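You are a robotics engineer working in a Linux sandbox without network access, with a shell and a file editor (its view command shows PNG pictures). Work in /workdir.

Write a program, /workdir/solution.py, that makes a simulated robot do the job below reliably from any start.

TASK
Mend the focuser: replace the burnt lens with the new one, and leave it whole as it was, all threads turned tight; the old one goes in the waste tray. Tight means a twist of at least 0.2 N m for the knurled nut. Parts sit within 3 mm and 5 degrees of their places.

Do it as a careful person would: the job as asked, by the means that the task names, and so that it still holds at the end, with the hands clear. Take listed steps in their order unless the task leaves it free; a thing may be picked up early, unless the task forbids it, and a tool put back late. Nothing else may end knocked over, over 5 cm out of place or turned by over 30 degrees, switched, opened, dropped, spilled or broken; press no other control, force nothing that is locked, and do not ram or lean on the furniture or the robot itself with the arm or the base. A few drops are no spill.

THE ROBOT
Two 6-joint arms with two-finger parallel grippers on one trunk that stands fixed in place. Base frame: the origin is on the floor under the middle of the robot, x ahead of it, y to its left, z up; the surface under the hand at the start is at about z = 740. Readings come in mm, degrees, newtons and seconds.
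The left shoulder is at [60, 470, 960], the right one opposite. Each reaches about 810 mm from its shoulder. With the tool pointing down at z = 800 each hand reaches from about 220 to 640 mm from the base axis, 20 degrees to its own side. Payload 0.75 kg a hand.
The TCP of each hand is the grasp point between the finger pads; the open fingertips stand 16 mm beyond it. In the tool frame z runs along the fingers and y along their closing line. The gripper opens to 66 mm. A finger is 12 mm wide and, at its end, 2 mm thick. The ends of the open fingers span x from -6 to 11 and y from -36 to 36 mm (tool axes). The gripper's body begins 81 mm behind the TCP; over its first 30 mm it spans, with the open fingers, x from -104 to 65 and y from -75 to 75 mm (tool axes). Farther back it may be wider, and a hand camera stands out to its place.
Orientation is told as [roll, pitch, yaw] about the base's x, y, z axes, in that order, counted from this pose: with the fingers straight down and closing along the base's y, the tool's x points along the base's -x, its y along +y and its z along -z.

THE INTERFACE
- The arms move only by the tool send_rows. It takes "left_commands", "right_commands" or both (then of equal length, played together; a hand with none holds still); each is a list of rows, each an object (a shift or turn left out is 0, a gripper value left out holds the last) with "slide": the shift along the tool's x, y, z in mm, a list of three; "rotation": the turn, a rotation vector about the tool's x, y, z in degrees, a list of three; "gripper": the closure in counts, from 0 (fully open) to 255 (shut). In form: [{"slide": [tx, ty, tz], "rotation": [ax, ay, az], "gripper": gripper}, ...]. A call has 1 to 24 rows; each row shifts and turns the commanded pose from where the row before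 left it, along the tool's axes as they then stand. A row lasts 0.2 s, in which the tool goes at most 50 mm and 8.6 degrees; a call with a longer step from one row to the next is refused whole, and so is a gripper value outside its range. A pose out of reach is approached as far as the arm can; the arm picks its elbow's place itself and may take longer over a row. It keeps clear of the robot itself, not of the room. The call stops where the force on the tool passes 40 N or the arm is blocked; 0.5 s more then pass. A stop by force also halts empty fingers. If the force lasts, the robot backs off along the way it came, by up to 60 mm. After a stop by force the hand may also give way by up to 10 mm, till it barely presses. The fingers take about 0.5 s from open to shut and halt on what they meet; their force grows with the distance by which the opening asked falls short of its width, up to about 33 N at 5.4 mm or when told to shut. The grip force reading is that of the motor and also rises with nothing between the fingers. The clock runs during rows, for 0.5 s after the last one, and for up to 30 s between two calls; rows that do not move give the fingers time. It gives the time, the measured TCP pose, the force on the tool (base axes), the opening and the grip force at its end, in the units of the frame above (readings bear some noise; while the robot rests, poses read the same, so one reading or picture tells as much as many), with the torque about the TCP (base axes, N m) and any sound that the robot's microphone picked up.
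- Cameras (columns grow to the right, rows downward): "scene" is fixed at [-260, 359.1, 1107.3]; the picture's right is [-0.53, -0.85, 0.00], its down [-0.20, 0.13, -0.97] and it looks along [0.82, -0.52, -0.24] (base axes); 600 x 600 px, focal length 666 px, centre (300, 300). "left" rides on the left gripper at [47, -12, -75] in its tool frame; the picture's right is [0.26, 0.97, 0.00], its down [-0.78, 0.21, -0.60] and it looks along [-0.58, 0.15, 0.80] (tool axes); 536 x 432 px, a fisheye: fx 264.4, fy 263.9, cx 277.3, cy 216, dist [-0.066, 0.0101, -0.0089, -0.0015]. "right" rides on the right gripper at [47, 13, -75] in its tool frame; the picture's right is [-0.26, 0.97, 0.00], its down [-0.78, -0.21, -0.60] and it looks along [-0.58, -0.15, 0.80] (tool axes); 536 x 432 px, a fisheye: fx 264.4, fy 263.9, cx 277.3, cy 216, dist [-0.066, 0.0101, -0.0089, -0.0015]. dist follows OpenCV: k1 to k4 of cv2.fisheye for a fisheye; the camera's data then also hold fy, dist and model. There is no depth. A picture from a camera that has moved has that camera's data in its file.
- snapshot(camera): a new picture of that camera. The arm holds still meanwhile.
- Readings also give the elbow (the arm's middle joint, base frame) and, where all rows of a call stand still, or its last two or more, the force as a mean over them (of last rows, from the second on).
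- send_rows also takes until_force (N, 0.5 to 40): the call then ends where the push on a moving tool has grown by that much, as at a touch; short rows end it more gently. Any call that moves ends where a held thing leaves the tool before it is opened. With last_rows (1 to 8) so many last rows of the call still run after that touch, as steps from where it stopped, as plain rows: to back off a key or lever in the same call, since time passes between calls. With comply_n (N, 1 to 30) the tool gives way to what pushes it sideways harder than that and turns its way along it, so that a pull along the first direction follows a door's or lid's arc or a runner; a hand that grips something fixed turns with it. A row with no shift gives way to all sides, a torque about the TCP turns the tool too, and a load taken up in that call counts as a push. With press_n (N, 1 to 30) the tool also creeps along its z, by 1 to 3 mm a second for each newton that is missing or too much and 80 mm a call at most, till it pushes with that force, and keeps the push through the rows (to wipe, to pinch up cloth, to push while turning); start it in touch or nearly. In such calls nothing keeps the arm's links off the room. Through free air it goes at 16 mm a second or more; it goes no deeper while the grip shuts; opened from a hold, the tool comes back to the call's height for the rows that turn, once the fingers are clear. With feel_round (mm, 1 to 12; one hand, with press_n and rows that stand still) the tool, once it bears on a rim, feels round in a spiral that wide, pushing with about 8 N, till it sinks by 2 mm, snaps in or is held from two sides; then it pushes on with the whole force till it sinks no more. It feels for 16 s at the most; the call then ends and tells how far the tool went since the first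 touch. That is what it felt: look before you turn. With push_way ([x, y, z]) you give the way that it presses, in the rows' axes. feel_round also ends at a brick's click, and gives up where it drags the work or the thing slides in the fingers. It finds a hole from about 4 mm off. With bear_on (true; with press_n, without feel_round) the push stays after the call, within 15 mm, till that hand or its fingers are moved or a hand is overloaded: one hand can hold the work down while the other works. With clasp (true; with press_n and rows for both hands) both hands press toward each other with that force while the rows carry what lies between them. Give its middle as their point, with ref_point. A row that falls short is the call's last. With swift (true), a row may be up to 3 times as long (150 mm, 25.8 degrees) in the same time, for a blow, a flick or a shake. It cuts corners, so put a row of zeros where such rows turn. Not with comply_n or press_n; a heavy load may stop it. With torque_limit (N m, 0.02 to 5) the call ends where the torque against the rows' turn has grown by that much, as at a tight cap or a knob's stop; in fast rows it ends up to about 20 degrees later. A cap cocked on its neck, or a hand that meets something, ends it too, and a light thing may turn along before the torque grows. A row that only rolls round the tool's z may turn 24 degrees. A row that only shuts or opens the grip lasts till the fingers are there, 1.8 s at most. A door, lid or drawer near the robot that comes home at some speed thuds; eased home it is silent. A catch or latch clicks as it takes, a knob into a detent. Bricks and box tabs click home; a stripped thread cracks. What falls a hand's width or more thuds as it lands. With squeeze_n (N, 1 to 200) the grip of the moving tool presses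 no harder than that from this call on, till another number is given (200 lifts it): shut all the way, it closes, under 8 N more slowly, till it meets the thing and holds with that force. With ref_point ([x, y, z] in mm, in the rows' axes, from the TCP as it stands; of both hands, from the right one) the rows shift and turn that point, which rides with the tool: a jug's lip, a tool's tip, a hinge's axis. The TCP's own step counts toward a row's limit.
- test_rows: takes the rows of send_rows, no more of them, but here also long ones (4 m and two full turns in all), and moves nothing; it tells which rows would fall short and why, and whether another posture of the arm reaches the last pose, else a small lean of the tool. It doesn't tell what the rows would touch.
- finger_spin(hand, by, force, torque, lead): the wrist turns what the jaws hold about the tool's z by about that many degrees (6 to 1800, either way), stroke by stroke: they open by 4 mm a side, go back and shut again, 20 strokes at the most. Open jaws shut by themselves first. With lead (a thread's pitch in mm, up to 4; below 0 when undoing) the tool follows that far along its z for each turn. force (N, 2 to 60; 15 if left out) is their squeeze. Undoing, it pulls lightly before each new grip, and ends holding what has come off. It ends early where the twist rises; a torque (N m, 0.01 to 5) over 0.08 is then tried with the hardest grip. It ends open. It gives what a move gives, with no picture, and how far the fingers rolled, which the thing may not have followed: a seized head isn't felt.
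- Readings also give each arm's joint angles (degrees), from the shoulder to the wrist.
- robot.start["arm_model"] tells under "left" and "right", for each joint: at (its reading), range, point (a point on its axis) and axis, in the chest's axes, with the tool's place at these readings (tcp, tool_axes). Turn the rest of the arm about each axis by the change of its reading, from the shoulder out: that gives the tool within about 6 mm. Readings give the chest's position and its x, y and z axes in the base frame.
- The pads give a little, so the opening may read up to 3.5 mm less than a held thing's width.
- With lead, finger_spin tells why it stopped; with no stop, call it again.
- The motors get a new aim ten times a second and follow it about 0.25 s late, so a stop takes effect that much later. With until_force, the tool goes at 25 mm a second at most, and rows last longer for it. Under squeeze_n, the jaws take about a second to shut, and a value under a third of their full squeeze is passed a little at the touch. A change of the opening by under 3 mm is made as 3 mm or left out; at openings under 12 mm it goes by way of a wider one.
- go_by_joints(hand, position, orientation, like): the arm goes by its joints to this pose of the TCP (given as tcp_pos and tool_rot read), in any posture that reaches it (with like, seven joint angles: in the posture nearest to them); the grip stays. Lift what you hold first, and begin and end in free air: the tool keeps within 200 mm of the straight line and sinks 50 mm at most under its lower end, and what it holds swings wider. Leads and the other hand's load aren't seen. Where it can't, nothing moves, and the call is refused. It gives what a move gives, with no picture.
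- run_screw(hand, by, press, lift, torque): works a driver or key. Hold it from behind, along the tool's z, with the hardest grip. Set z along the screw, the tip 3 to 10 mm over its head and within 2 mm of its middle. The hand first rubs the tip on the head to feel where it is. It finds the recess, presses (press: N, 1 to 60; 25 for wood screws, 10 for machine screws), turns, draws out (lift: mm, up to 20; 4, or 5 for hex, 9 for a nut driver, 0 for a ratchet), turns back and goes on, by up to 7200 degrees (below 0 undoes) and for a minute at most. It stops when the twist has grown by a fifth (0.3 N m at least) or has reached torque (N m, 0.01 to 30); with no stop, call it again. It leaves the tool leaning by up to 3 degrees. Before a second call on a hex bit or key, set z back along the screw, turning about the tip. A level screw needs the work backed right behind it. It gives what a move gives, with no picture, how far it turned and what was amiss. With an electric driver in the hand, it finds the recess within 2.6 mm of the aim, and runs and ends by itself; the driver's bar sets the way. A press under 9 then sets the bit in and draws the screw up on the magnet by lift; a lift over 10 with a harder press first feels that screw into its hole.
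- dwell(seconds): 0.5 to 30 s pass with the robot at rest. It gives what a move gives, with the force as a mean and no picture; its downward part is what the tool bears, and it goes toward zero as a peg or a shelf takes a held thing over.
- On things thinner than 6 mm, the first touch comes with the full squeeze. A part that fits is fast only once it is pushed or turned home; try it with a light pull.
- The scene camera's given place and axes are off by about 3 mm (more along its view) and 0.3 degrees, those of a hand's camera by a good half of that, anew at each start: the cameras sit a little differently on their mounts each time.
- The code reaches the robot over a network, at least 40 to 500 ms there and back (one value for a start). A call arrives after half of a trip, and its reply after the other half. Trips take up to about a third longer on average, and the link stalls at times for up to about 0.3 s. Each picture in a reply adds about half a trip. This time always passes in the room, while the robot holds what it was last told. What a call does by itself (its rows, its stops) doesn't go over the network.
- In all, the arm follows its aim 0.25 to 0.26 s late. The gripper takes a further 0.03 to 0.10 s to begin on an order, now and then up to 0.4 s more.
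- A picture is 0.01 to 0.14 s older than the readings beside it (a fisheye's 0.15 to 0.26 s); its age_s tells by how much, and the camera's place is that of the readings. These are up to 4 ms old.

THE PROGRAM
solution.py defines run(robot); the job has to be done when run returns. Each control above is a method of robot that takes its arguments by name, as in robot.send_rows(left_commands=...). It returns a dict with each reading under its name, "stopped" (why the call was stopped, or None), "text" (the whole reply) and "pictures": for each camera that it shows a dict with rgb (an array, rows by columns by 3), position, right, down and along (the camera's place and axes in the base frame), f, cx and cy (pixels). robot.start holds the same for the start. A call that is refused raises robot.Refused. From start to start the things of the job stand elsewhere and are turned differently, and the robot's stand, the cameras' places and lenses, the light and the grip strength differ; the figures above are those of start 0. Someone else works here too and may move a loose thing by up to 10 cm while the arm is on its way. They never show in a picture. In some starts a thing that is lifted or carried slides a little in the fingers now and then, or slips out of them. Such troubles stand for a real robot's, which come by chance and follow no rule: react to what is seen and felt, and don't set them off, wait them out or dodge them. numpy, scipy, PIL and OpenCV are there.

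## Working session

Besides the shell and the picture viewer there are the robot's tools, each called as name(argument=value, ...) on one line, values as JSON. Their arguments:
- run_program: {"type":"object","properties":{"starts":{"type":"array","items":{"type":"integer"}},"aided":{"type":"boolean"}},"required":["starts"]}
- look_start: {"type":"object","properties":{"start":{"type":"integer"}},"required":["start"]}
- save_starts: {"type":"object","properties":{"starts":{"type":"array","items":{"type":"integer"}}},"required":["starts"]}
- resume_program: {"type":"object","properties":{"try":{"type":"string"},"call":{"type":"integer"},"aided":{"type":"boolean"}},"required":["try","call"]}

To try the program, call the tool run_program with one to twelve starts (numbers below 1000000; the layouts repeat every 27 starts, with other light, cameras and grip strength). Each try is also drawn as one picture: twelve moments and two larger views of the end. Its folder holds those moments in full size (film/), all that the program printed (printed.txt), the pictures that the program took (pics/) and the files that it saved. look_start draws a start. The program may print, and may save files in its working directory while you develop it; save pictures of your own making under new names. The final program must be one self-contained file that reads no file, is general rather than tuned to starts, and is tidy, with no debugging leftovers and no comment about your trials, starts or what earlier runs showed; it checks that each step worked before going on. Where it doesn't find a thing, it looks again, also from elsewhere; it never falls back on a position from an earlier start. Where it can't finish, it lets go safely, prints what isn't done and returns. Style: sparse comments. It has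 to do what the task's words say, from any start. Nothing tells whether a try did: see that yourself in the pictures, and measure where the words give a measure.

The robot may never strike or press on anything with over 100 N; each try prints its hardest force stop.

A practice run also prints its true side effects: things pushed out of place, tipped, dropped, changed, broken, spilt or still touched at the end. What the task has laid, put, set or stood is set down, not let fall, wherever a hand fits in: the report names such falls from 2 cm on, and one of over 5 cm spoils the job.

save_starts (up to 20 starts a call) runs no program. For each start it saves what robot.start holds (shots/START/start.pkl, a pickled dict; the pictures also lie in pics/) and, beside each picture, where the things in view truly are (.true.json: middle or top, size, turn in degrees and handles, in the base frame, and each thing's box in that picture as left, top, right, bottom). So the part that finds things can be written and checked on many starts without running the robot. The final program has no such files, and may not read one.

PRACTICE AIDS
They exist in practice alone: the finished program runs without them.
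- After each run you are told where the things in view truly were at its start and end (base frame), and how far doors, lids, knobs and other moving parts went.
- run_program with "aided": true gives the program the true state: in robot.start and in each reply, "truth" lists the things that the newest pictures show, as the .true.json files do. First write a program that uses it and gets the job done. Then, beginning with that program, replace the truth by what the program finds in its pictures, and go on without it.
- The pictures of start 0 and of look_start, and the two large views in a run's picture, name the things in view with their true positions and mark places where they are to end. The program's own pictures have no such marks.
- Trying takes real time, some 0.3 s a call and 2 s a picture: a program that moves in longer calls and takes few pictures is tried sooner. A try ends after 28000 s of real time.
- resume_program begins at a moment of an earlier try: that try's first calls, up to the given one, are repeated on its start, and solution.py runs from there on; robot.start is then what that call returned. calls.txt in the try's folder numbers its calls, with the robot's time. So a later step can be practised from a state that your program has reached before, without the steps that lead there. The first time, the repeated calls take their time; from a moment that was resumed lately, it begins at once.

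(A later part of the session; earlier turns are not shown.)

```bash
cd /workdir; ls; wc -l dev/*.py tools/build.py tmp/exp.py; cat solution.py; cat tools/build.py
```

```text
dev
old
pics
runs
shots
solution.py
start0
tmp
tools
    43 dev/dbg.py
   216 dev/hand.py
   778 dev/job.py
    31 dev/kin.py
    96 dev/models.py
   100 dev/seek.py
   192 dev/vis.py
   120 tools/build.py
    64 tmp/exp.py
  1640 total
import sys;sys.path[:0]=['/workdir/dev','/workdir/tmp']
from exp import *
plan={n:(lambda r:shaky(r,.1,3)) for n in (13,8,19,2,7,14)}
plan.update({n:(lambda r:shaky(r,.06,3,True)) for n in (4,6,10,11,22,24)})
def run(robot): dispatch(robot,plan)
"""Joins dev/*.py into one self-contained solution.py, without the debugging hooks."""
import ast,re,io,sys,tokenize
WIDTH=118
PARTS=[('vis','Geometry and edge fitting'),('models','Shapes of the things'),('hand','Arm control'),('seek','Finding things in pictures'),('job','The job')]
HEAD='''"""Mends the focuser: swaps the burnt lens for the new one and puts the old one in the waste tray."""
from collections import namedtuple
from itertools import product

import cv2
import numpy as np
from scipy.optimize import least_squares
from scipy.spatial import cKDTree
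from scipy.spatial.transform import Rotation
'''
class Strip(ast.NodeTransformer):
    def __init__(s): s.method=False
    def visit_Import(s,n): return None
    def visit_ImportFrom(s,n): return None
    def visit_Expr(s,n):
        if isinstance(n.value,ast.Call) and getattr(n.value.func,'id','') in ('note','log_rows','log_look','log_fit'): return None
        return s.generic_visit(n)
    def visit_Call(s,n):
        if getattr(n.func,'id',getattr(n.func,'attr','')) in ('locate','seek'): n.keywords=[k for k in n.keywords if k.arg!='name']
        return s.generic_visit(n)
    def visit_FunctionDef(s,n):
        if n.name=='draw': return None
        drop={'locate':'name','seek':'name','look':'tag'}.get(n.name)
        if drop and n.args.args[-1].arg==drop: n.args.args.pop(); n.args.defaults.pop()
        top=not s.method and bool(n.args.args) and n.args.args[0].arg=='s'
        if top: s.method=True; n.args.args[0].arg='self'
        s.generic_visit(n)
        if top: s.method=False
        return n
    def visit_Name(s,n):
        if s.method and n.id=='s': n.id='self'
        return n
def tokens(text): return [t for t in tokenize.generate_tokens(io.StringIO(text).readline) if t.string.strip()]
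def breaks(text):
    """Places where a line may break: (column, depth, cost, column of the enclosing bracket)."""
    out=[]; stack=[]; T=tokens(text)
    for a,b in zip(T,T[1:]):
        if a.type==tokenize.OP and a.string in '([{': stack.append(a.end[1])
        elif a.type==tokenize.OP and a.string in ')]}': stack.pop()
        spaced=b.start[1]>a.end[1]
        cost={'for':0,'if':.5,'else':.5,'or':1,'and':1.2}.get(b.string) if b.type==tokenize.NAME else None
        if cost is None and a.string==',' and a.type==tokenize.OP: cost=1
        if cost is None and spaced and b.type==tokenize.OP and b.string in ('+','-','&','|','>','<') and a.string not in (',','=','(','[','return'): cost=2.5
        if cost is None and spaced and b.type==tokenize.OP and b.string in ('*','/','@') and a.string not in (',','=','(','['): cost=4
        if cost is not None: out.append((b.start[1],len(stack),cost,stack[-1] if stack else 0))
    return out
def layout(text,pad):
    B=[b for b in breaks(text) if b[1]>0]; n=len(text); hang=pad+(8 if text.endswith(':') else 4)
    best={0:(0,[],{})}
    for col,depth,cost,opener in B+[(n,0,0,0)]:
        options=[]
        for start,(c,lines,shift) in best.items():
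            indent=shift.get('next',pad); piece=text[start:col].rstrip()
            if indent+len(piece)>WIDTH: continue
            where={k:v for k,v in shift.items() if k!='next'}; where.update({k:indent+k-start for k in range(start+1,col+1)})
            nxt=where.get(opener,hang); nxt=nxt if nxt<pad+48 else hang
            if text.endswith(':') and nxt==pad+4: nxt+=4
            where['next']=nxt
            options.append((c+10+depth*3+cost+((WIDTH-indent-len(piece))/WIDTH)**2*(col<n),lines+[' '*indent+piece],where))
        if options: best[col]=min(options,key=lambda o:o[0])
    return best.get(n,(1e9,None))[:2]
def fold(line):
    text=line.strip(); pad=len(line)-len(text)
    if len(line)<=WIDTH: return [line]
    if text.startswith('"""'):
        import textwrap
        return textwrap.wrap(text,WIDTH,initial_indent=' '*pad,subsequent_indent=' '*pad)
    ways=[layout(text,pad)]
    m=re.match(r'((?:el)?if |while |for .*? in )(.*)(:)$',text) or re.match(r'(return |[\w\., \[\]]+ [-+|&*]?= )(.*)()$',text)
    if m:
        c,lines=layout('%s(%s)%s'%m.groups(),pad); ways.append((c+1,lines))
    lines=min(ways,key=lambda w:w[0])[1]
    if lines is None: print('too long:',text); return [line]
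    return lines
def bare(line):
    """Drops the brackets that unparse puts round a tuple on the right of = or after return."""
    m=re.match(r'(\s*(?:return |yield |[\w\., \[\]]+ = ))\((.*)\)$',line)
    if m and len(line)<=WIDTH:
        try:
            if isinstance(ast.parse(m[2],mode='eval').body,ast.Tuple) and not m[2].endswith(',') and m[2]: line=m[1]+m[2]
        except SyntaxError: pass
    m=re.match(r'(\s*)\(([\w\., \[\]]+)\)( = .*)$',line)
    if m: line=''.join(m.groups())
    return re.sub(r'\bfor \(([\w, ]+)\) in',r'for \1 in',line)
out=[HEAD]; want=[]
for part,label in PARTS:
    src=[l for l in open('/workdir/dev/%s.py'%part).read().split('\n') if not l.rstrip().endswith('#dbg')]
    src=[re.sub(r'^(\s*)# (.*)$',lambda m:'%sCOMMENT(%r)'%m.groups(),l) for l in src]
    body=Strip().visit(ast.parse('\n'.join(src))).body; out.append('\n# %s\n'%label); was=False
    for node in body:
        big=isinstance(node,(ast.FunctionDef,ast.ClassDef))
        if node is not body[0] and (big or was): out.append('\n')
        was=big; text=ast.unparse(node); want.append(text)
        for line in text.split('\n'):
            m=re.match(r'(\s*)COMMENT\((.*)\)$',line)
            out+=['%s# %s'%(m[1],ast.literal_eval(m[2]))] if m else fold(bare(line))
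    out.append('')
text='\n'.join(out).rstrip()+'\n'
text=re.sub(r'(class .*:\n(?:    """.*"""\n)?)\n(    def )',lambda m:m[1]+('\n' if '"""' in m[1] else '')+m[2],text)
plain=lambda t:[ast.dump(n) for n in ast.parse(re.sub(r'\s+',' ',t) if 0 else t).body]
squash=lambda L:[re.sub(r'(\\n| )+',' ',x) for x in L]
assert squash(plain(text)[8:])==squash(plain('\n'.join(l for t in want for l in t.split('\n') if 'COMMENT(' not in l)))
tree=ast.parse(text); used={n.id for n in ast.walk(tree) if isinstance(n,ast.Name) and isinstance(n.ctx,ast.Load)}|{n.attr for n in ast.walk(tree) if isinstance(n,ast.Attribute) and isinstance(n.ctx,ast.Load)}
made={n.name for n in ast.walk(tree) if isinstance(n,(ast.FunctionDef,ast.ClassDef))}|{n.id for n in ast.walk(tree) if isinstance(n,ast.Name) and isinstance(n.ctx,ast.Store)}
stored={n.attr for n in ast.walk(tree) if isinstance(n,ast.Attribute) and isinstance(n.ctx,ast.Store)}
args={n.arg for n in ast.walk(tree) if isinstance(n,ast.arg)}|{n.name for n in ast.walk(tree) if isinstance(n,ast.ExceptHandler)}
import builtins,symtable
print('unused:',sorted((made|stored)-used-{'_','run','__init__'}))
env={}; exec(compile(text,'solution','exec'),env)
def check(t):
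    for x in t.get_symbols():
        if x.is_global() and x.is_referenced() and x.get_name() not in env and not hasattr(builtins,x.get_name()): print('UNDEFINED',x.get_name(),'in',t.get_name())
        if t.get_type()=='function' and x.is_local() and not x.is_referenced() and x.get_name() not in ('_','self','.0') and not any(x.get_name() in [y.get_name() for y in c.get_symbols()] for c in t.get_children()) and not t.get_children(): print('  unread',x.get_name(),'in',t.get_name())
    for c in t.get_children(): check(c)
check(symtable.symtable(text,'solution','exec'))
open(sys.argv[1] if len(sys.argv)>1 else '/workdir/solution.py','w').write(text); print(text.count('\n'),'lines')
```

```bash
cd /workdir; cat tmp/exp.py; cat dev/dbg.py
```

```text
import os,time,traceback,job,hand
from job import *
START=int(os.getcwd().rsplit('start',1)[1]) if 'runs' in os.getcwd() else -1
def tr(name): return ' '.join('%d,%d,%d y%d t%d'%(*c,y,t) for c,y,t in truth_of(name))
def clock(): return round(LAST['d']['clock'])
class Cap(BaseException): pass
def run_with(robot,j):
    job.Job=lambda r:j; job.run(robot)
def reclaim(j,name,label):
    h=j.right; j.loose[name]=on_table(h.pose@h.held); h.grip(h.width+14); h.send([{}]*3); h.move(j.within(h,raised(h.pose,max(5,TOP+200-h.pose[2,3])))); t=clock()
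    h.look(); h.send([{}]); print(label,'fell',tr(name),end=' -> ')
    for k in range(3):
        try: j.let_go(); j.reclaim(h,name); break
        except Trouble as e: print('TROUBLE',e,end='; '); note('TROUBLE',e)
    else: raise Cap
    if name not in j.loose: print('seated',tr(name)); j.take_off(name); return
    h.send([{}]); print('now',tr(name),'thinks',I(middle(j.loose[name])),round(tilt(j.loose[name])),clock()-t,'s',flush=True)
def spill(j,name,lean,high=4):
    h=j.right; nut='nut' in name
    grasps=[g for g in round_knurl() if abs(grip_angle(inv(g.T))-48)<1] if nut else by_flats((42,))
    if not j.pick(h,name,grasps): j.bring(name,lambda W:j.choose(h,W,grasps,(name,)) is not None); assert j.pick(h,name,grasps)
    for W in j.spots(name):
        for side in (0,180):
            G=pose(R=W[:3,:3]@rz(side)@DOWN@ry(lean)); P=G@h.held; G=pose(W[:3,3]-np.r_[middle(P)[:2],lowest(name,P)-high])@G
            if j.fits(h,G,60,(name,),7,3,45) is not None:
                j.travel(h,raised(G,40),TOP+130); h.move(G,step=8); return reclaim(j,name,'spill %d'%lean)
def over(j,name,x,y,z=135,turn=0):
    h=j.right; j.fetch(name,by_knurl() if 'nut' in name else by_flats())
    for side in (0,180):
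        G=j.stand@pose([x,y,z],rz(turn+side))@inv(h.held)
        if 'nut' in name: G=tool_at(G[:3,3],j.ahead(h,G))
        if h.posture(G,5) is not None: j.travel(h,G); return reclaim(j,name,'over %d,%d,%d'%(x,y,turn))
    j.let_go()
def drops(robot,name,cases,limit=520):
    j=Job(robot); j.survey(); j.prepare(); j.kept=[]
    if name!='lens': j.undo_nut(1)
    if name in ('white','red','burnt'):
        j.undo_nut(-1)
        for kind in ('white','red','burnt'):
            j.take_off(kind)
            if kind==name: break
    for c in cases:
        if clock()>limit: break
        note('CASE',c)
        try: (spill if len(c)<3 else over)(j,name,*c)
        except Trouble as e: print('case',c,'not staged:',e); j.let_go()
def shaky(robot,p=.06,most=5,posts=False):
    rng=np.random.default_rng(START); send=Hand.send; count=[0]
    def slip(s,rows,**kw):
        if s.holds and count[0]<most and s.pose[2,3]>TOP+60 and (len(rows)>1 and gap(s.pose,J.stand)<(8 if 'nut' not in s.holds else 55) and s.pose[2,3]<TOP+125 if posts else len(rows)>3) and rng.random()<p:
            count[0]+=1; k=rng.integers(1,len(rows)); rows=[dict(r) for r in rows[:k]]+[dict(r) for r in (rows[k:]+[{}]*4)[:4]]
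            rows[k].update(jaw(s.width+8)); name=s.holds; s.holds=None; send(s,rows[:24]); s.holds=name; print('let slip',name,'at',I(app(inv(J.stand),s.pose[:3,3])),clock()); rows=[jaw(0)]
        return send(s,rows,**kw)
    Hand.send=slip; J=Job(robot); rec=J.reclaim
    def told(h,name):
        h.look(); h.send([{}]); print('  fell',tr(name)); rec(h,name); print('  reclaimed',clock())
    J.reclaim=told; run_with(robot,J)
def dispatch(robot,plan):
    t0=time.time()
    try: plan[START](robot)
    except Cap: print('CAP')
    except Trouble as e: print('TROUBLE',e)
    except Exception: print(traceback.format_exc()[-700:])
    finally: dump(); print('wall',time.strftime('%H:%M',time.gmtime(t0)),round(time.time()-t0))
import pickle,numpy as np,os,time
np.set_printoptions(precision=2,suppress=True,linewidth=200)
LOG=[]; LAST={}
def extra(d):
    return [l for l in d['text'].split('\n') if not l.startswith(('left_','right_','chest','clock','stops so')) and 'allow' not in l]
def log_rows(h,d,rows,kw):
    LOG.append(('rows',h.side,{k:v for k,v in d.items() if k!='pictures'},kw,rows)); LAST['d']=d
    if extra(d): note('   !',[e[:110] for e in extra(d)])
def log_look(h,v,pic,tag):
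    v.n=len([l for l in LOG if l[0]=='look']); v.tag=tag
    LOG.append(('look',h.side,tag,pic,dict(raw=h.raw,dp=h.dp,dR=h.dR,mount=h.mount,width=h.width,n=v.n,truth=LAST.get('d',{}).get('truth'))))
def log_fit(v,name,W,score,e):
    LOG.append(('fit',getattr(v,'n',-1),name,W,score,e))
def ncalls(): return LAST.get('base',0)+len([l for l in LOG if l[0] in('rows','look','call')])
def truth(name): return [(t['centre'],t['yaw'],t['tilt']) for t in LAST.get('d',{}).get('truth',[]) if name in t['name'] and 'centre' in t]
def save(job,name):
    hs=[job.right,job.left]; r=job.robot; job.robot=None
    for h in hs: h.robot=None
    pickle.dump((job,ncalls()),open('ck_'+name+'.pkl','wb')); print('SAVED',name,'call',ncalls(),'clock',LAST.get('d',{}).get('clock'))
    job.robot=r
    for h in hs: h.robot=r
def load(run,name,robot):
    job,LAST['base']=pickle.load(open('/workdir/runs/%s/ck_%s.pkl'%(run,name),'rb'))
    job.robot=job.right.robot=job.left.robot=robot
    return job
def dump(): pickle.dump(LOG,open('log.pkl','wb'))
VERBOSE=True
NOTES=open('notes.txt','w') if os.path.basename(os.getcwd())!='workdir' else None
def note(*a,quiet=False):
    a=('%d/%d'%(ncalls(),len([l for l in LOG if l[0]=='look'])),)+a
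    if NOTES: print(*a,file=NOTES,flush=True)
    else: print(*a)

def I(v): return np.round(v).astype(int)
def rel():
    T={t['name']:t for t in LAST.get('d',{}).get('truth',[]) if 'centre' in t}
    if 'service stand' not in T or 'lens' not in T: return ''
    S,L=T['service stand'],T['lens']; a=np.radians(S['yaw']); c=np.array(S['centre'])
    if 'nozzle plate' in T: c=c-(np.array(T['nozzle plate']['centre'])-c)*57/46.5
    d=(np.array(L['centre'])-c)[:2]@np.array([[np.cos(a),-np.sin(a)],[np.sin(a),np.cos(a)]])
    return '[S %d,%d y%d t%d L %d,%d z%d y%d t%d]'%(*c[:2],S['yaw'],S['tilt'],*d.round(),L['centre'][2]-748,(L['yaw']-S['yaw']+90)%180-90,L['tilt'])
def truth_of(name):
    return truth('knurled nut' if 'nut' in name else dict(burnt='burnt lens',red='cover glass',white='nozzle plate').get(name,'lens')) if name!='lens' else [(t['centre'],t['yaw'],t['tilt']) for t in LAST.get('d',{}).get('truth',[]) if t['name']=='lens' and 'centre' in t]
```

```bash
cd /workdir; sed -i 's/^from itertools import product$/from itertools import chain, product/' tools/build.py; python3 tools/build.py tmp/built.py | grep -v unread; sed -n 1,420p tmp/built.py
```

```text
unused: []
2353 lines
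"""Mends the focuser: swaps the burnt lens for the new one and puts the old one in the waste tray."""
from collections import namedtuple
from itertools import chain, product

import cv2
import numpy as np
from scipy.optimize import least_squares
from scipy.spatial import cKDTree
from scipy.spatial.transform import Rotation


# Geometry and edge fitting

def expm(v):
    return Rotation.from_rotvec(v).as_matrix()


def logm(R):
    return Rotation.from_matrix(R).as_rotvec()


def pose(p=(0, 0, 0), R=None):
    T = np.eye(4)
    T[:3, 3] = p
    if R is not None:
        T[:3, :3] = R
    return T


def inv(T):
    return pose(-T[:3, :3].T @ T[:3, 3], T[:3, :3].T)


def app(T, P):
    return np.asarray(P, float) @ T[:3, :3].T + T[:3, 3]


def rz(a):
    return expm([0, 0, np.radians(a)])


def ry(a):
    return expm([0, np.radians(a), 0])


def heading(v):
    return np.degrees(np.arctan2(v[1], v[0]))


def yaw_of(R):
    return heading(R[:, 0])


def unit(v):
    return v / np.maximum(np.linalg.norm(v, axis=-1, keepdims=True), 1e-09)


def ortho(R):
    u, _, v = np.linalg.svd(R)
    return u @ v


class View:
    def __init__(self, pic):
        self.rgb = pic['rgb']
        self.h, self.w = self.rgb.shape[:2]
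        self.f = np.array([pic['f'], pic.get('fy', pic['f'])])
        self.c = np.array([pic['cx'], pic['cy']]) - 0.5
        self.k = np.array(pic['dist']) if 'dist' in pic else None
        self.T = pose(pic['position'], ortho(np.array([pic['right'], pic['down'], pic['along']]).T))
        self.img = cv2.GaussianBlur(self.rgb.astype(np.float32), (0, 0), 0.7)

    def bend(self, t):
        q = t * t
        return t * (1 + q * (self.k[0] + q * (self.k[1] + q * (self.k[2] + q * self.k[3]))))

    def project(self, P):
        if self.k is None:
            return P[..., :2] / np.maximum(P[..., 2:], 1e-06) * self.f + self.c
        r = np.maximum(np.hypot(P[..., 0], P[..., 1]), 1e-09)
        t = np.minimum(np.arctan2(r, P[..., 2]), 1.35)
        return P[..., :2] * (self.bend(t) / r)[..., None] * self.f + self.c

    def rays(self, uv):
        m = (np.asarray(uv, float) - self.c) / self.f
        if self.k is None:
            return unit(np.concatenate([m, np.ones_like(m[..., :1])], -1))
        r = np.maximum(np.linalg.norm(m, axis=-1), 1e-09)
        g = np.linspace(0, 1.35, 400)
        t = np.interp(r, self.bend(g), g)
        return np.concatenate([m * (np.sin(t) / r)[..., None], np.cos(t)[..., None]], -1)

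    def inside(self, uv, m=3):
        ok = (uv[..., 0] > m) & (uv[..., 0] < self.w - 1 - m) & (uv[..., 1] > m) & (uv[..., 1] < self.h - 1 - m)
        return ok if self.k is None else ok & (np.linalg.norm(uv - self.c, axis=-1) < 264 - m)

    def sample(self, uv, img=None):
        uv = np.asarray(uv, np.float32)
        sh = uv.shape[:-1]
        uv = uv.reshape(sh[0], -1, 2)
        return cv2.remap(self.img if img is None
                         else img, uv, None, cv2.INTER_LINEAR, borderMode=cv2.BORDER_REPLICATE).reshape(sh + (-1,))


class Solid:
    """Convex solid between two rings of points; its ends and its side have a colour each."""

    def __init__(self, lo, hi, top, side, step=3.0, weight=1.0, rims=(1, 1), upright=True):
        self.top, self.side = np.array(top, float), np.array(side, float)
        self.weight = weight
        n = len(lo)
        nx = np.roll(np.arange(n), -1)
        mid = (lo.mean(0) + hi.mean(0)) / 2
        N = unit(np.cross(lo[nx] - lo + hi[nx] - hi, hi - lo + hi[nx] - lo[nx]))
        N *= np.sign(((lo - mid) * N).sum(1))[:, None]
        N = np.vstack([N, [0, 0, -1], [0, 0, 1]])
        self.N = N
        self.D = (np.vstack([lo, hi]) @ N.T).max(0)
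        self.mid = mid
        self.rad = np.linalg.norm(np.vstack([lo, hi]) - mid, axis=1).max()
        E = []
        for i in range(n):
            if rims[0]:
                E.append((lo[i], lo[nx[i]], i, n, True))
            if rims[1]:
                E.append((hi[i], hi[nx[i]], i, n + 1, True))
            if upright:
                E.append((lo[i], hi[i], i, i - 1 if i else n - 1, False))
        P, T, F, S, L = [], [], [], [], []
        for a, b, fa, fb, rim in E:
            l = np.linalg.norm(b - a)
            k = max(1, int(round(l / step)))
            for u in (np.arange(k) + 0.5) / k:
                P.append(a + (b - a) * u)
                T.append((b - a) / max(l, 1e-09))
                F.append((fa, fb))
                S.append(rim)
                L.append(l / k)
        self.P, self.Tn, self.F, self.rim, self.len = (np.array(P).reshape(-1, 3), np.array(T).reshape(-1,
            3), np.array(F, int).reshape(-1, 2), np.array(S, bool), np.array(L))

    def edges(self, eye):
        front = (self.N @ eye - self.D > 0)[self.F]
        return np.flatnonzero((front[:, 0] != front[:, 1]) | front[:, 0] & front[:, 1] & self.rim)

    def hit(self, eye, d):
        t = np.full(len(d), np.inf)
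        face = np.zeros(len(d), int)
        m = self.mid - eye
        along = d @ m
        i = np.flatnonzero((m @ m - along ** 2 < self.rad ** 2) & (along > -self.rad))
        if len(i):
            den = d[i] @ self.N.T
            den[np.abs(den) < 1e-09] = 1e-09
            q = (self.D - self.N @ eye) / den
            qin = np.where(den < 0, q, -np.inf)
            f = qin.argmax(1)
            tin = qin.max(1)
            ok = (tin < np.where(den > 0, q, np.inf).min(1)) & (tin > 0)
            t[i[ok]] = tin[ok]
            face[i[ok]] = f[ok]
        return t, face


def ring(xy, z):
    return np.c_[xy, np.full(len(xy), float(z))]


def circle(r, x=0, y=0, n=24):
    a = (np.arange(n) + 0.5) * 2 * np.pi / n
    r = r / np.cos(np.pi / n)
    return np.c_[x + r * np.cos(a), y + r * np.sin(a)]


def prism(xy, z0, z1, top, side, **kw):
    return Solid(ring(xy, z0), ring(xy, z1), top, side, **kw)


def box(hx, hy):
    return np.array([[hx, hy], [-hx, hy], [-hx, -hy], [hx, -hy]], float)


def outline(r, fx, fy):
    c = np.array([46.0, 0])
    v = np.array([fx, fy]) - c
    a = np.arctan2(v[1], v[0]) - np.arccos(r / np.linalg.norm(v))
    t = np.linspace(-a, a, 11)
    half = np.vstack([[fx, -fy], c + r * 1.005 * np.c_[np.cos(t), np.sin(t)], [fx, fy]])
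    return np.vstack([half, -half])


TABLE = np.array([178.0, 182, 188])


def cast(scene, d):
    """scene: (solids, pose in the camera) pairs. Gives depth, colour and owner along each ray."""
    depth = np.full(len(d), np.inf)
    col = np.tile(TABLE, (len(d), 1))
    who = np.full(len(d), -1)
    for k, (solids, T) in enumerate(scene):
        eye = inv(T)[:3, 3]
        dl = d @ T[:3, :3]
        for so in solids:
            t, f = so.hit(eye, dl)
            m = t < depth
            if m.any():
                depth[m] = t[m]
                who[m] = k
                col[m] = np.where((f[m] >= len(so.N) - 2)[:, None], so.top, so.side)
    return depth, col, who


def edge_points(view, solids, T, others=(), blind=(), gap=2.0, contrast=28):
    eye = inv(T)[:3, 3]
    idx = [so.edges(eye) for so in solids]
    P = np.vstack([so.P[i] for so, i in zip(solids, idx)])
    Tn = np.vstack([so.Tn[i] for so, i in zip(solids, idx)])
    W = np.concatenate([so.weight * so.len[i] for so, i in zip(solids, idx)])
    ids = np.concatenate([np.c_[np.full(len(i), k), i] for k, i in enumerate(idx)])
    Pc = app(T, P)
    uv = view.project(Pc)
    t = (view.project(app(T, P + 0.1 * Tn)) - uv) / 0.1
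    W = np.minimum(W * np.linalg.norm(t, axis=1) / 4, 2)
    n = unit(t)[:, ::-1] * [1, -1]
    r = np.linalg.norm(Pc, axis=1)
    scene = [(solids, T)] + list(others)
    k = np.flatnonzero(view.inside(uv, 6) & (W > 0.02))
    k = k[cast(scene, Pc[k] / r[k, None])[0] > r[k] - 1.0]
    side = [view.rays(uv[k] + sg * gap * n[k]) for sg in (-1, 1)]
    a, b = [cast(scene, d)[1] for d in side]
    ok = np.linalg.norm(b - a, axis=1) > contrast
    if blind:
        for sg in (-1, 1):
            ok &= cast(blind, view.rays(uv[k] + sg * 3 * n[k]))[2] < 0
    k = k[ok]
    return dict(P=P[k], uv=uv[k], n=n[k], w=W[k], a=a[ok], b=b[ok], ids=ids[k])


def find_edges(view, e, reach):
    s = np.arange(-reach - 1.5, reach + 1.51, 0.5)
    prof = view.sample(e['uv'][:, None] + s[None, :, None] * e['n'][:, None])
    dc = e['b'] - e['a']
    g = np.einsum('nsc,nc->ns', prof[:, 4:] - prof[:, :-4], unit(dc))
    s = s[2:-2]
    peak = (g[:, 1:-1] >= g[:, :-2]) & (g[:, 1:-1] > g[:, 2:])
    cap = 0.45 * np.linalg.norm(dc, axis=1)[:, None]
    sc = np.where(peak, np.minimum(g[:, 1:-1], cap) * np.exp(-0.5 * (s[1:-1] / reach) ** 2) + 0.05 * g[:, 1:-1], -1)
    i = sc.argmax(1) + 1
    r = np.arange(len(i))
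    g0, g1, g2 = g[r, i - 1], g[r, i], g[r, i + 1]
    off = s[i] + 0.25 * (g0 - g2) / np.minimum(g0 - 2 * g1 + g2, -1e-06)
    good = (sc.max(1) > 0) & (g1 > np.maximum(7, 0.2 * cap[:, 0]))
    return np.where(good, off, 0), good * np.clip(g1 / 35, 0, 1)


def nudge(T, x):
    return T @ pose(x[:3], expm(x[3:6]))


def fit(view, solids, T, others=(), blind=(), prior=None, reaches=(8, 5, 3, 2.5, 2.5)):
    """Edge fit of a pose in the camera. prior: (pose, six sigmas in the object's axes)."""
    for reach in reaches:
        e = edge_points(view, solids, T, others, blind)
        if len(e['P']) < 8:
            return T, 0.0, None
        off, q = find_edges(view, e, reach)
        target = (e['uv'] * e['n']).sum(1) + off
        pol = np.clip((e['b'] - e['a']).sum(1) / 150, -1, 1)
        bias = 0.0
        res = lambda T: (view.project(app(T, e['P'])) * e['n']).sum(1) - target
        for it in range(4):
            r0 = res(T)
            J = np.array([(res(nudge(T, np.eye(6)[j] * 0.001)) - r0) / 0.001 for j in range(6)] + [pol]).T
            r = r0 + bias * pol
            c = max(0.5, reach / (2 + it * 1.5))
            w = e['w'] * q / (1 + (r / c) ** 2) ** 2
            H = J.T * w @ J
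            b = J.T * w @ r
            H[6, 6] += 1 / 0.3 ** 2
            b[6] += bias / 0.3 ** 2
            D = inv(prior[0]) @ T if prior else np.eye(4)
            sg = np.array(prior[1] if prior else [100] * 3 + [1] * 3, float)
            H[:6, :6] += np.diag(1 / sg ** 2)
            b[:6] += np.r_[D[:3, 3], logm(D[:3, :3])] / sg ** 2
            x = -np.linalg.solve(H, b)
            T = nudge(T, x)
            bias += x[6]
    r = res(T) + bias * pol
    e.update(r=r, q=q, target=target, pol=pol, bias=bias, cov=np.linalg.inv(H)[:6, :6], wr=w)
    return T, float((e['w'] * (q > 0) * (np.abs(r) < 1)).sum() / e['w'].sum()), e


def shift_search(view, solids, T, others=(), blind=(), span=40, top=1):
    """Turns the line of sight so that the model's edges meet those of the picture."""
    e = edge_points(view, solids, T, others, blind)
    if len(e['P']) < 8:
        return [T]
    k = slice(None, None, max(1, len(e['P']) // 250))
    img = cv2.GaussianBlur(view.img, (0, 0), 1.5)
    g = np.arange(-span, span + 1, 2.0)
    S = np.stack(np.meshgrid(g, g), -1).reshape(-1, 2)
    uv = e['uv'][k][:, None] + S
    n = e['n'][k][:, None] * 2.5
    dc = (e['b'] - e['a'])[k]
    d = np.einsum('nsc,nc->ns', view.sample(uv + n, img) - view.sample(uv - n, img), unit(dc))
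    sc = (np.clip(d / (0.5 * np.linalg.norm(dc, axis=1)[:, None]), -0.5, 1) * e['w'][k][:, None]).sum(0)
    c = e['uv'].mean(0)
    out = []
    for _ in range(top):
        best = S[sc.argmax()]
        sc[np.linalg.norm(S - best, axis=1) < 8] = -np.inf
        out.append(pose(R=expm(np.cross(view.rays(c), view.rays(c + best)))) @ T)
    return out


# Shapes of the things

MR = ortho(np.array([[-0.256, -0.7757, -0.5769], [0.9667, -0.2055, -0.1526], [0, -0.5968, 0.8024]]))


def mount(self):
    if self == 'right':
        return pose([47.2, 12.6, -76], MR)
    return pose([47.2, -12.6, -76], np.diag([1, -1, 1]) @ MR @ np.diag([-1, 1, 1]))


DARK = 50, 50, 50


def fingers(w):
    out = []
    for sg in (-1, 1):
        f = lambda q: np.array([[x, sg * (w / 2 + y)] for x, y in q])
        tip = ring(f([(7.75, 0), (-1.76, 0), (-1.76, 3), (7.75, 3)]), 15.85)
        mid = ring(f([(15.34, 3.5), (-14.5, 3.5), (-14.5, 17.4), (15.34, 17.4)]), -20)
        out.append(Solid(mid, tip, DARK, DARK))
        out.append(Solid(ring(f([(28, 7.5), (-33, 7.5), (-33, 30), (28, 30)]), -72), mid, DARK, DARK))
        out.append(prism(f([(28, 6), (10, 6), (10, 28), (28, 28)]), -72, -33, DARK, DARK))
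    return out


def finger_edges(w):
    A0, A, B, C, D = np.array([[7.75, 0, 15.85], [7.75, 3, 15.85], [-1.76, 0, 15.85], [-21.63, 5.46, -40],
                               [15.34, 17.37, -20]])
    P, T = [], []
    for sg in (-1, 1):
        for a, b, us in ((A0, B, np.linspace(0.2, 0.8, 8)), (B, C, np.linspace(0.04, 0.9, 20)),
                         (D, A, np.linspace(0.35, 0.94, 14))):
            P.append((a + (b - a) * us[:, None] + [0, w / 2, 0]) * [1, sg, 1])
            T.append(np.tile((b - a) * [sg, 1, sg], (len(us), 1)))
    return np.vstack(P), unit(np.vstack(T))


def fit_mount(view, side, w, M):
    P, T = finger_edges(w)
    M0 = mount(side)
    for reach in (14, 8, 4, 3):
        uv = view.project(app(inv(M), P))
        n = unit(view.project(app(inv(M), P + 0.1 * T)) - uv)[:, ::-1] * [-1, 1]
        off, q = find_edges(view, dict(uv=uv, n=n, a=np.full((len(P), 3), 40.0), b=np.full((len(P), 3), 170.0)),
                            reach)
        target = (uv * n).sum(1) + off
        res = lambda d: (view.project(app(inv(M), P - d)) * n).sum(1) - target
        for it in range(4):
            r = res(np.zeros(3))
            J = np.array([(res(d * 0.01) - r) / 0.01 for d in np.eye(3)]).T
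            wt = q / (1 + (r / (reach / (2 + 2 * it))) ** 2) ** 2
            M = pose(-np.linalg.solve(J.T * wt @ J + np.eye(3) * 0.05,
                                      J.T * wt @ r + 0.05 * (M[:3, 3] - M0[:3, 3]))) @ M
    return M, float(np.mean((q > 0) & (np.abs(res(np.zeros(3))) < 0.6)))


COL = dict(base=((100, 103, 115), (70, 73, 85)), ped=((200, 200, 205), (150, 150, 155)),
           blue=((70, 120, 210), (90, 115, 180)), green=((40, 150, 90), (40, 95, 65)),
           burnt=((65, 65, 78), (40, 40, 48)), lens=((65, 65, 78), (40, 40, 48)), red=((200, 50, 45), (125, 40, 40)),
           white=((238, 236, 238), (165, 167, 175)), gold=((235, 195, 105), (190, 160, 85)), copper=((220, 130, 80),
    (220, 135, 90)), tray=((225, 125, 55), (220, 120, 50)), steel=((235, 235, 235), (200, 200, 200)))


def disc(r, x, y, z, col, n=12, **kw):
    return prism(circle(r, x, y, n), z - 0.05, z + 0.02, col, col, rims=(z == 0, z > 0), upright=False, **kw)


OUT = outline(13, 20, 24.1)


def nut_model(x=0, z=0, hole=True):
    S = [prism(circle(12.3, x), z + 5, z + 14, *COL['gold'], rims=(1, 1))]
    if hole:
        S.append(disc(3.9, x, 0, z + 14, (90, 75, 50)))
    return S


GLASS = dict(green=(70, 70, 20), burnt=(125, 85, 45), lens=(215, 175, 60), red=(170, 200, 215))


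def plate_model(kind, z=0, weight=1, details=True):
    th = 18 if kind == 'green' else 12
    S = [prism(OUT, z, z + th, *COL[kind], weight=weight)]
    if not details:
        return S
    if kind == 'lens':
        S += [disc(4.4, x, 0, z + th + 4, (15, 15, 18), weight=weight) for x in (-46, 46)]
    if kind == 'white':
        S.append(Solid(ring(circle(11.3), z + 12), ring(circle(3.4), z + 31), *COL['copper'], weight=weight * 0.5))
    else:
        S.append(disc(15.6, 0, 0, z + th + 4, GLASS[kind], 24, weight=weight * 0.3))
    return S


SEAT = dict(blue=18, green=34, burnt=56, lens=56, red=72, white=88)
POST = 113.5


def stand_model(stack, nuts):
    S = [prism(box(85, 60), 0, 13, *COL['base'], step=5, weight=0.15)]
    for x in (-1, 1):
        for y in (-1, 1):
            S.append(prism(circle(3.8, x * 72.1, y * 47.1, 12), 13, 14.3, *COL['steel'], upright=False, weight=3))
    for kind in stack:
```

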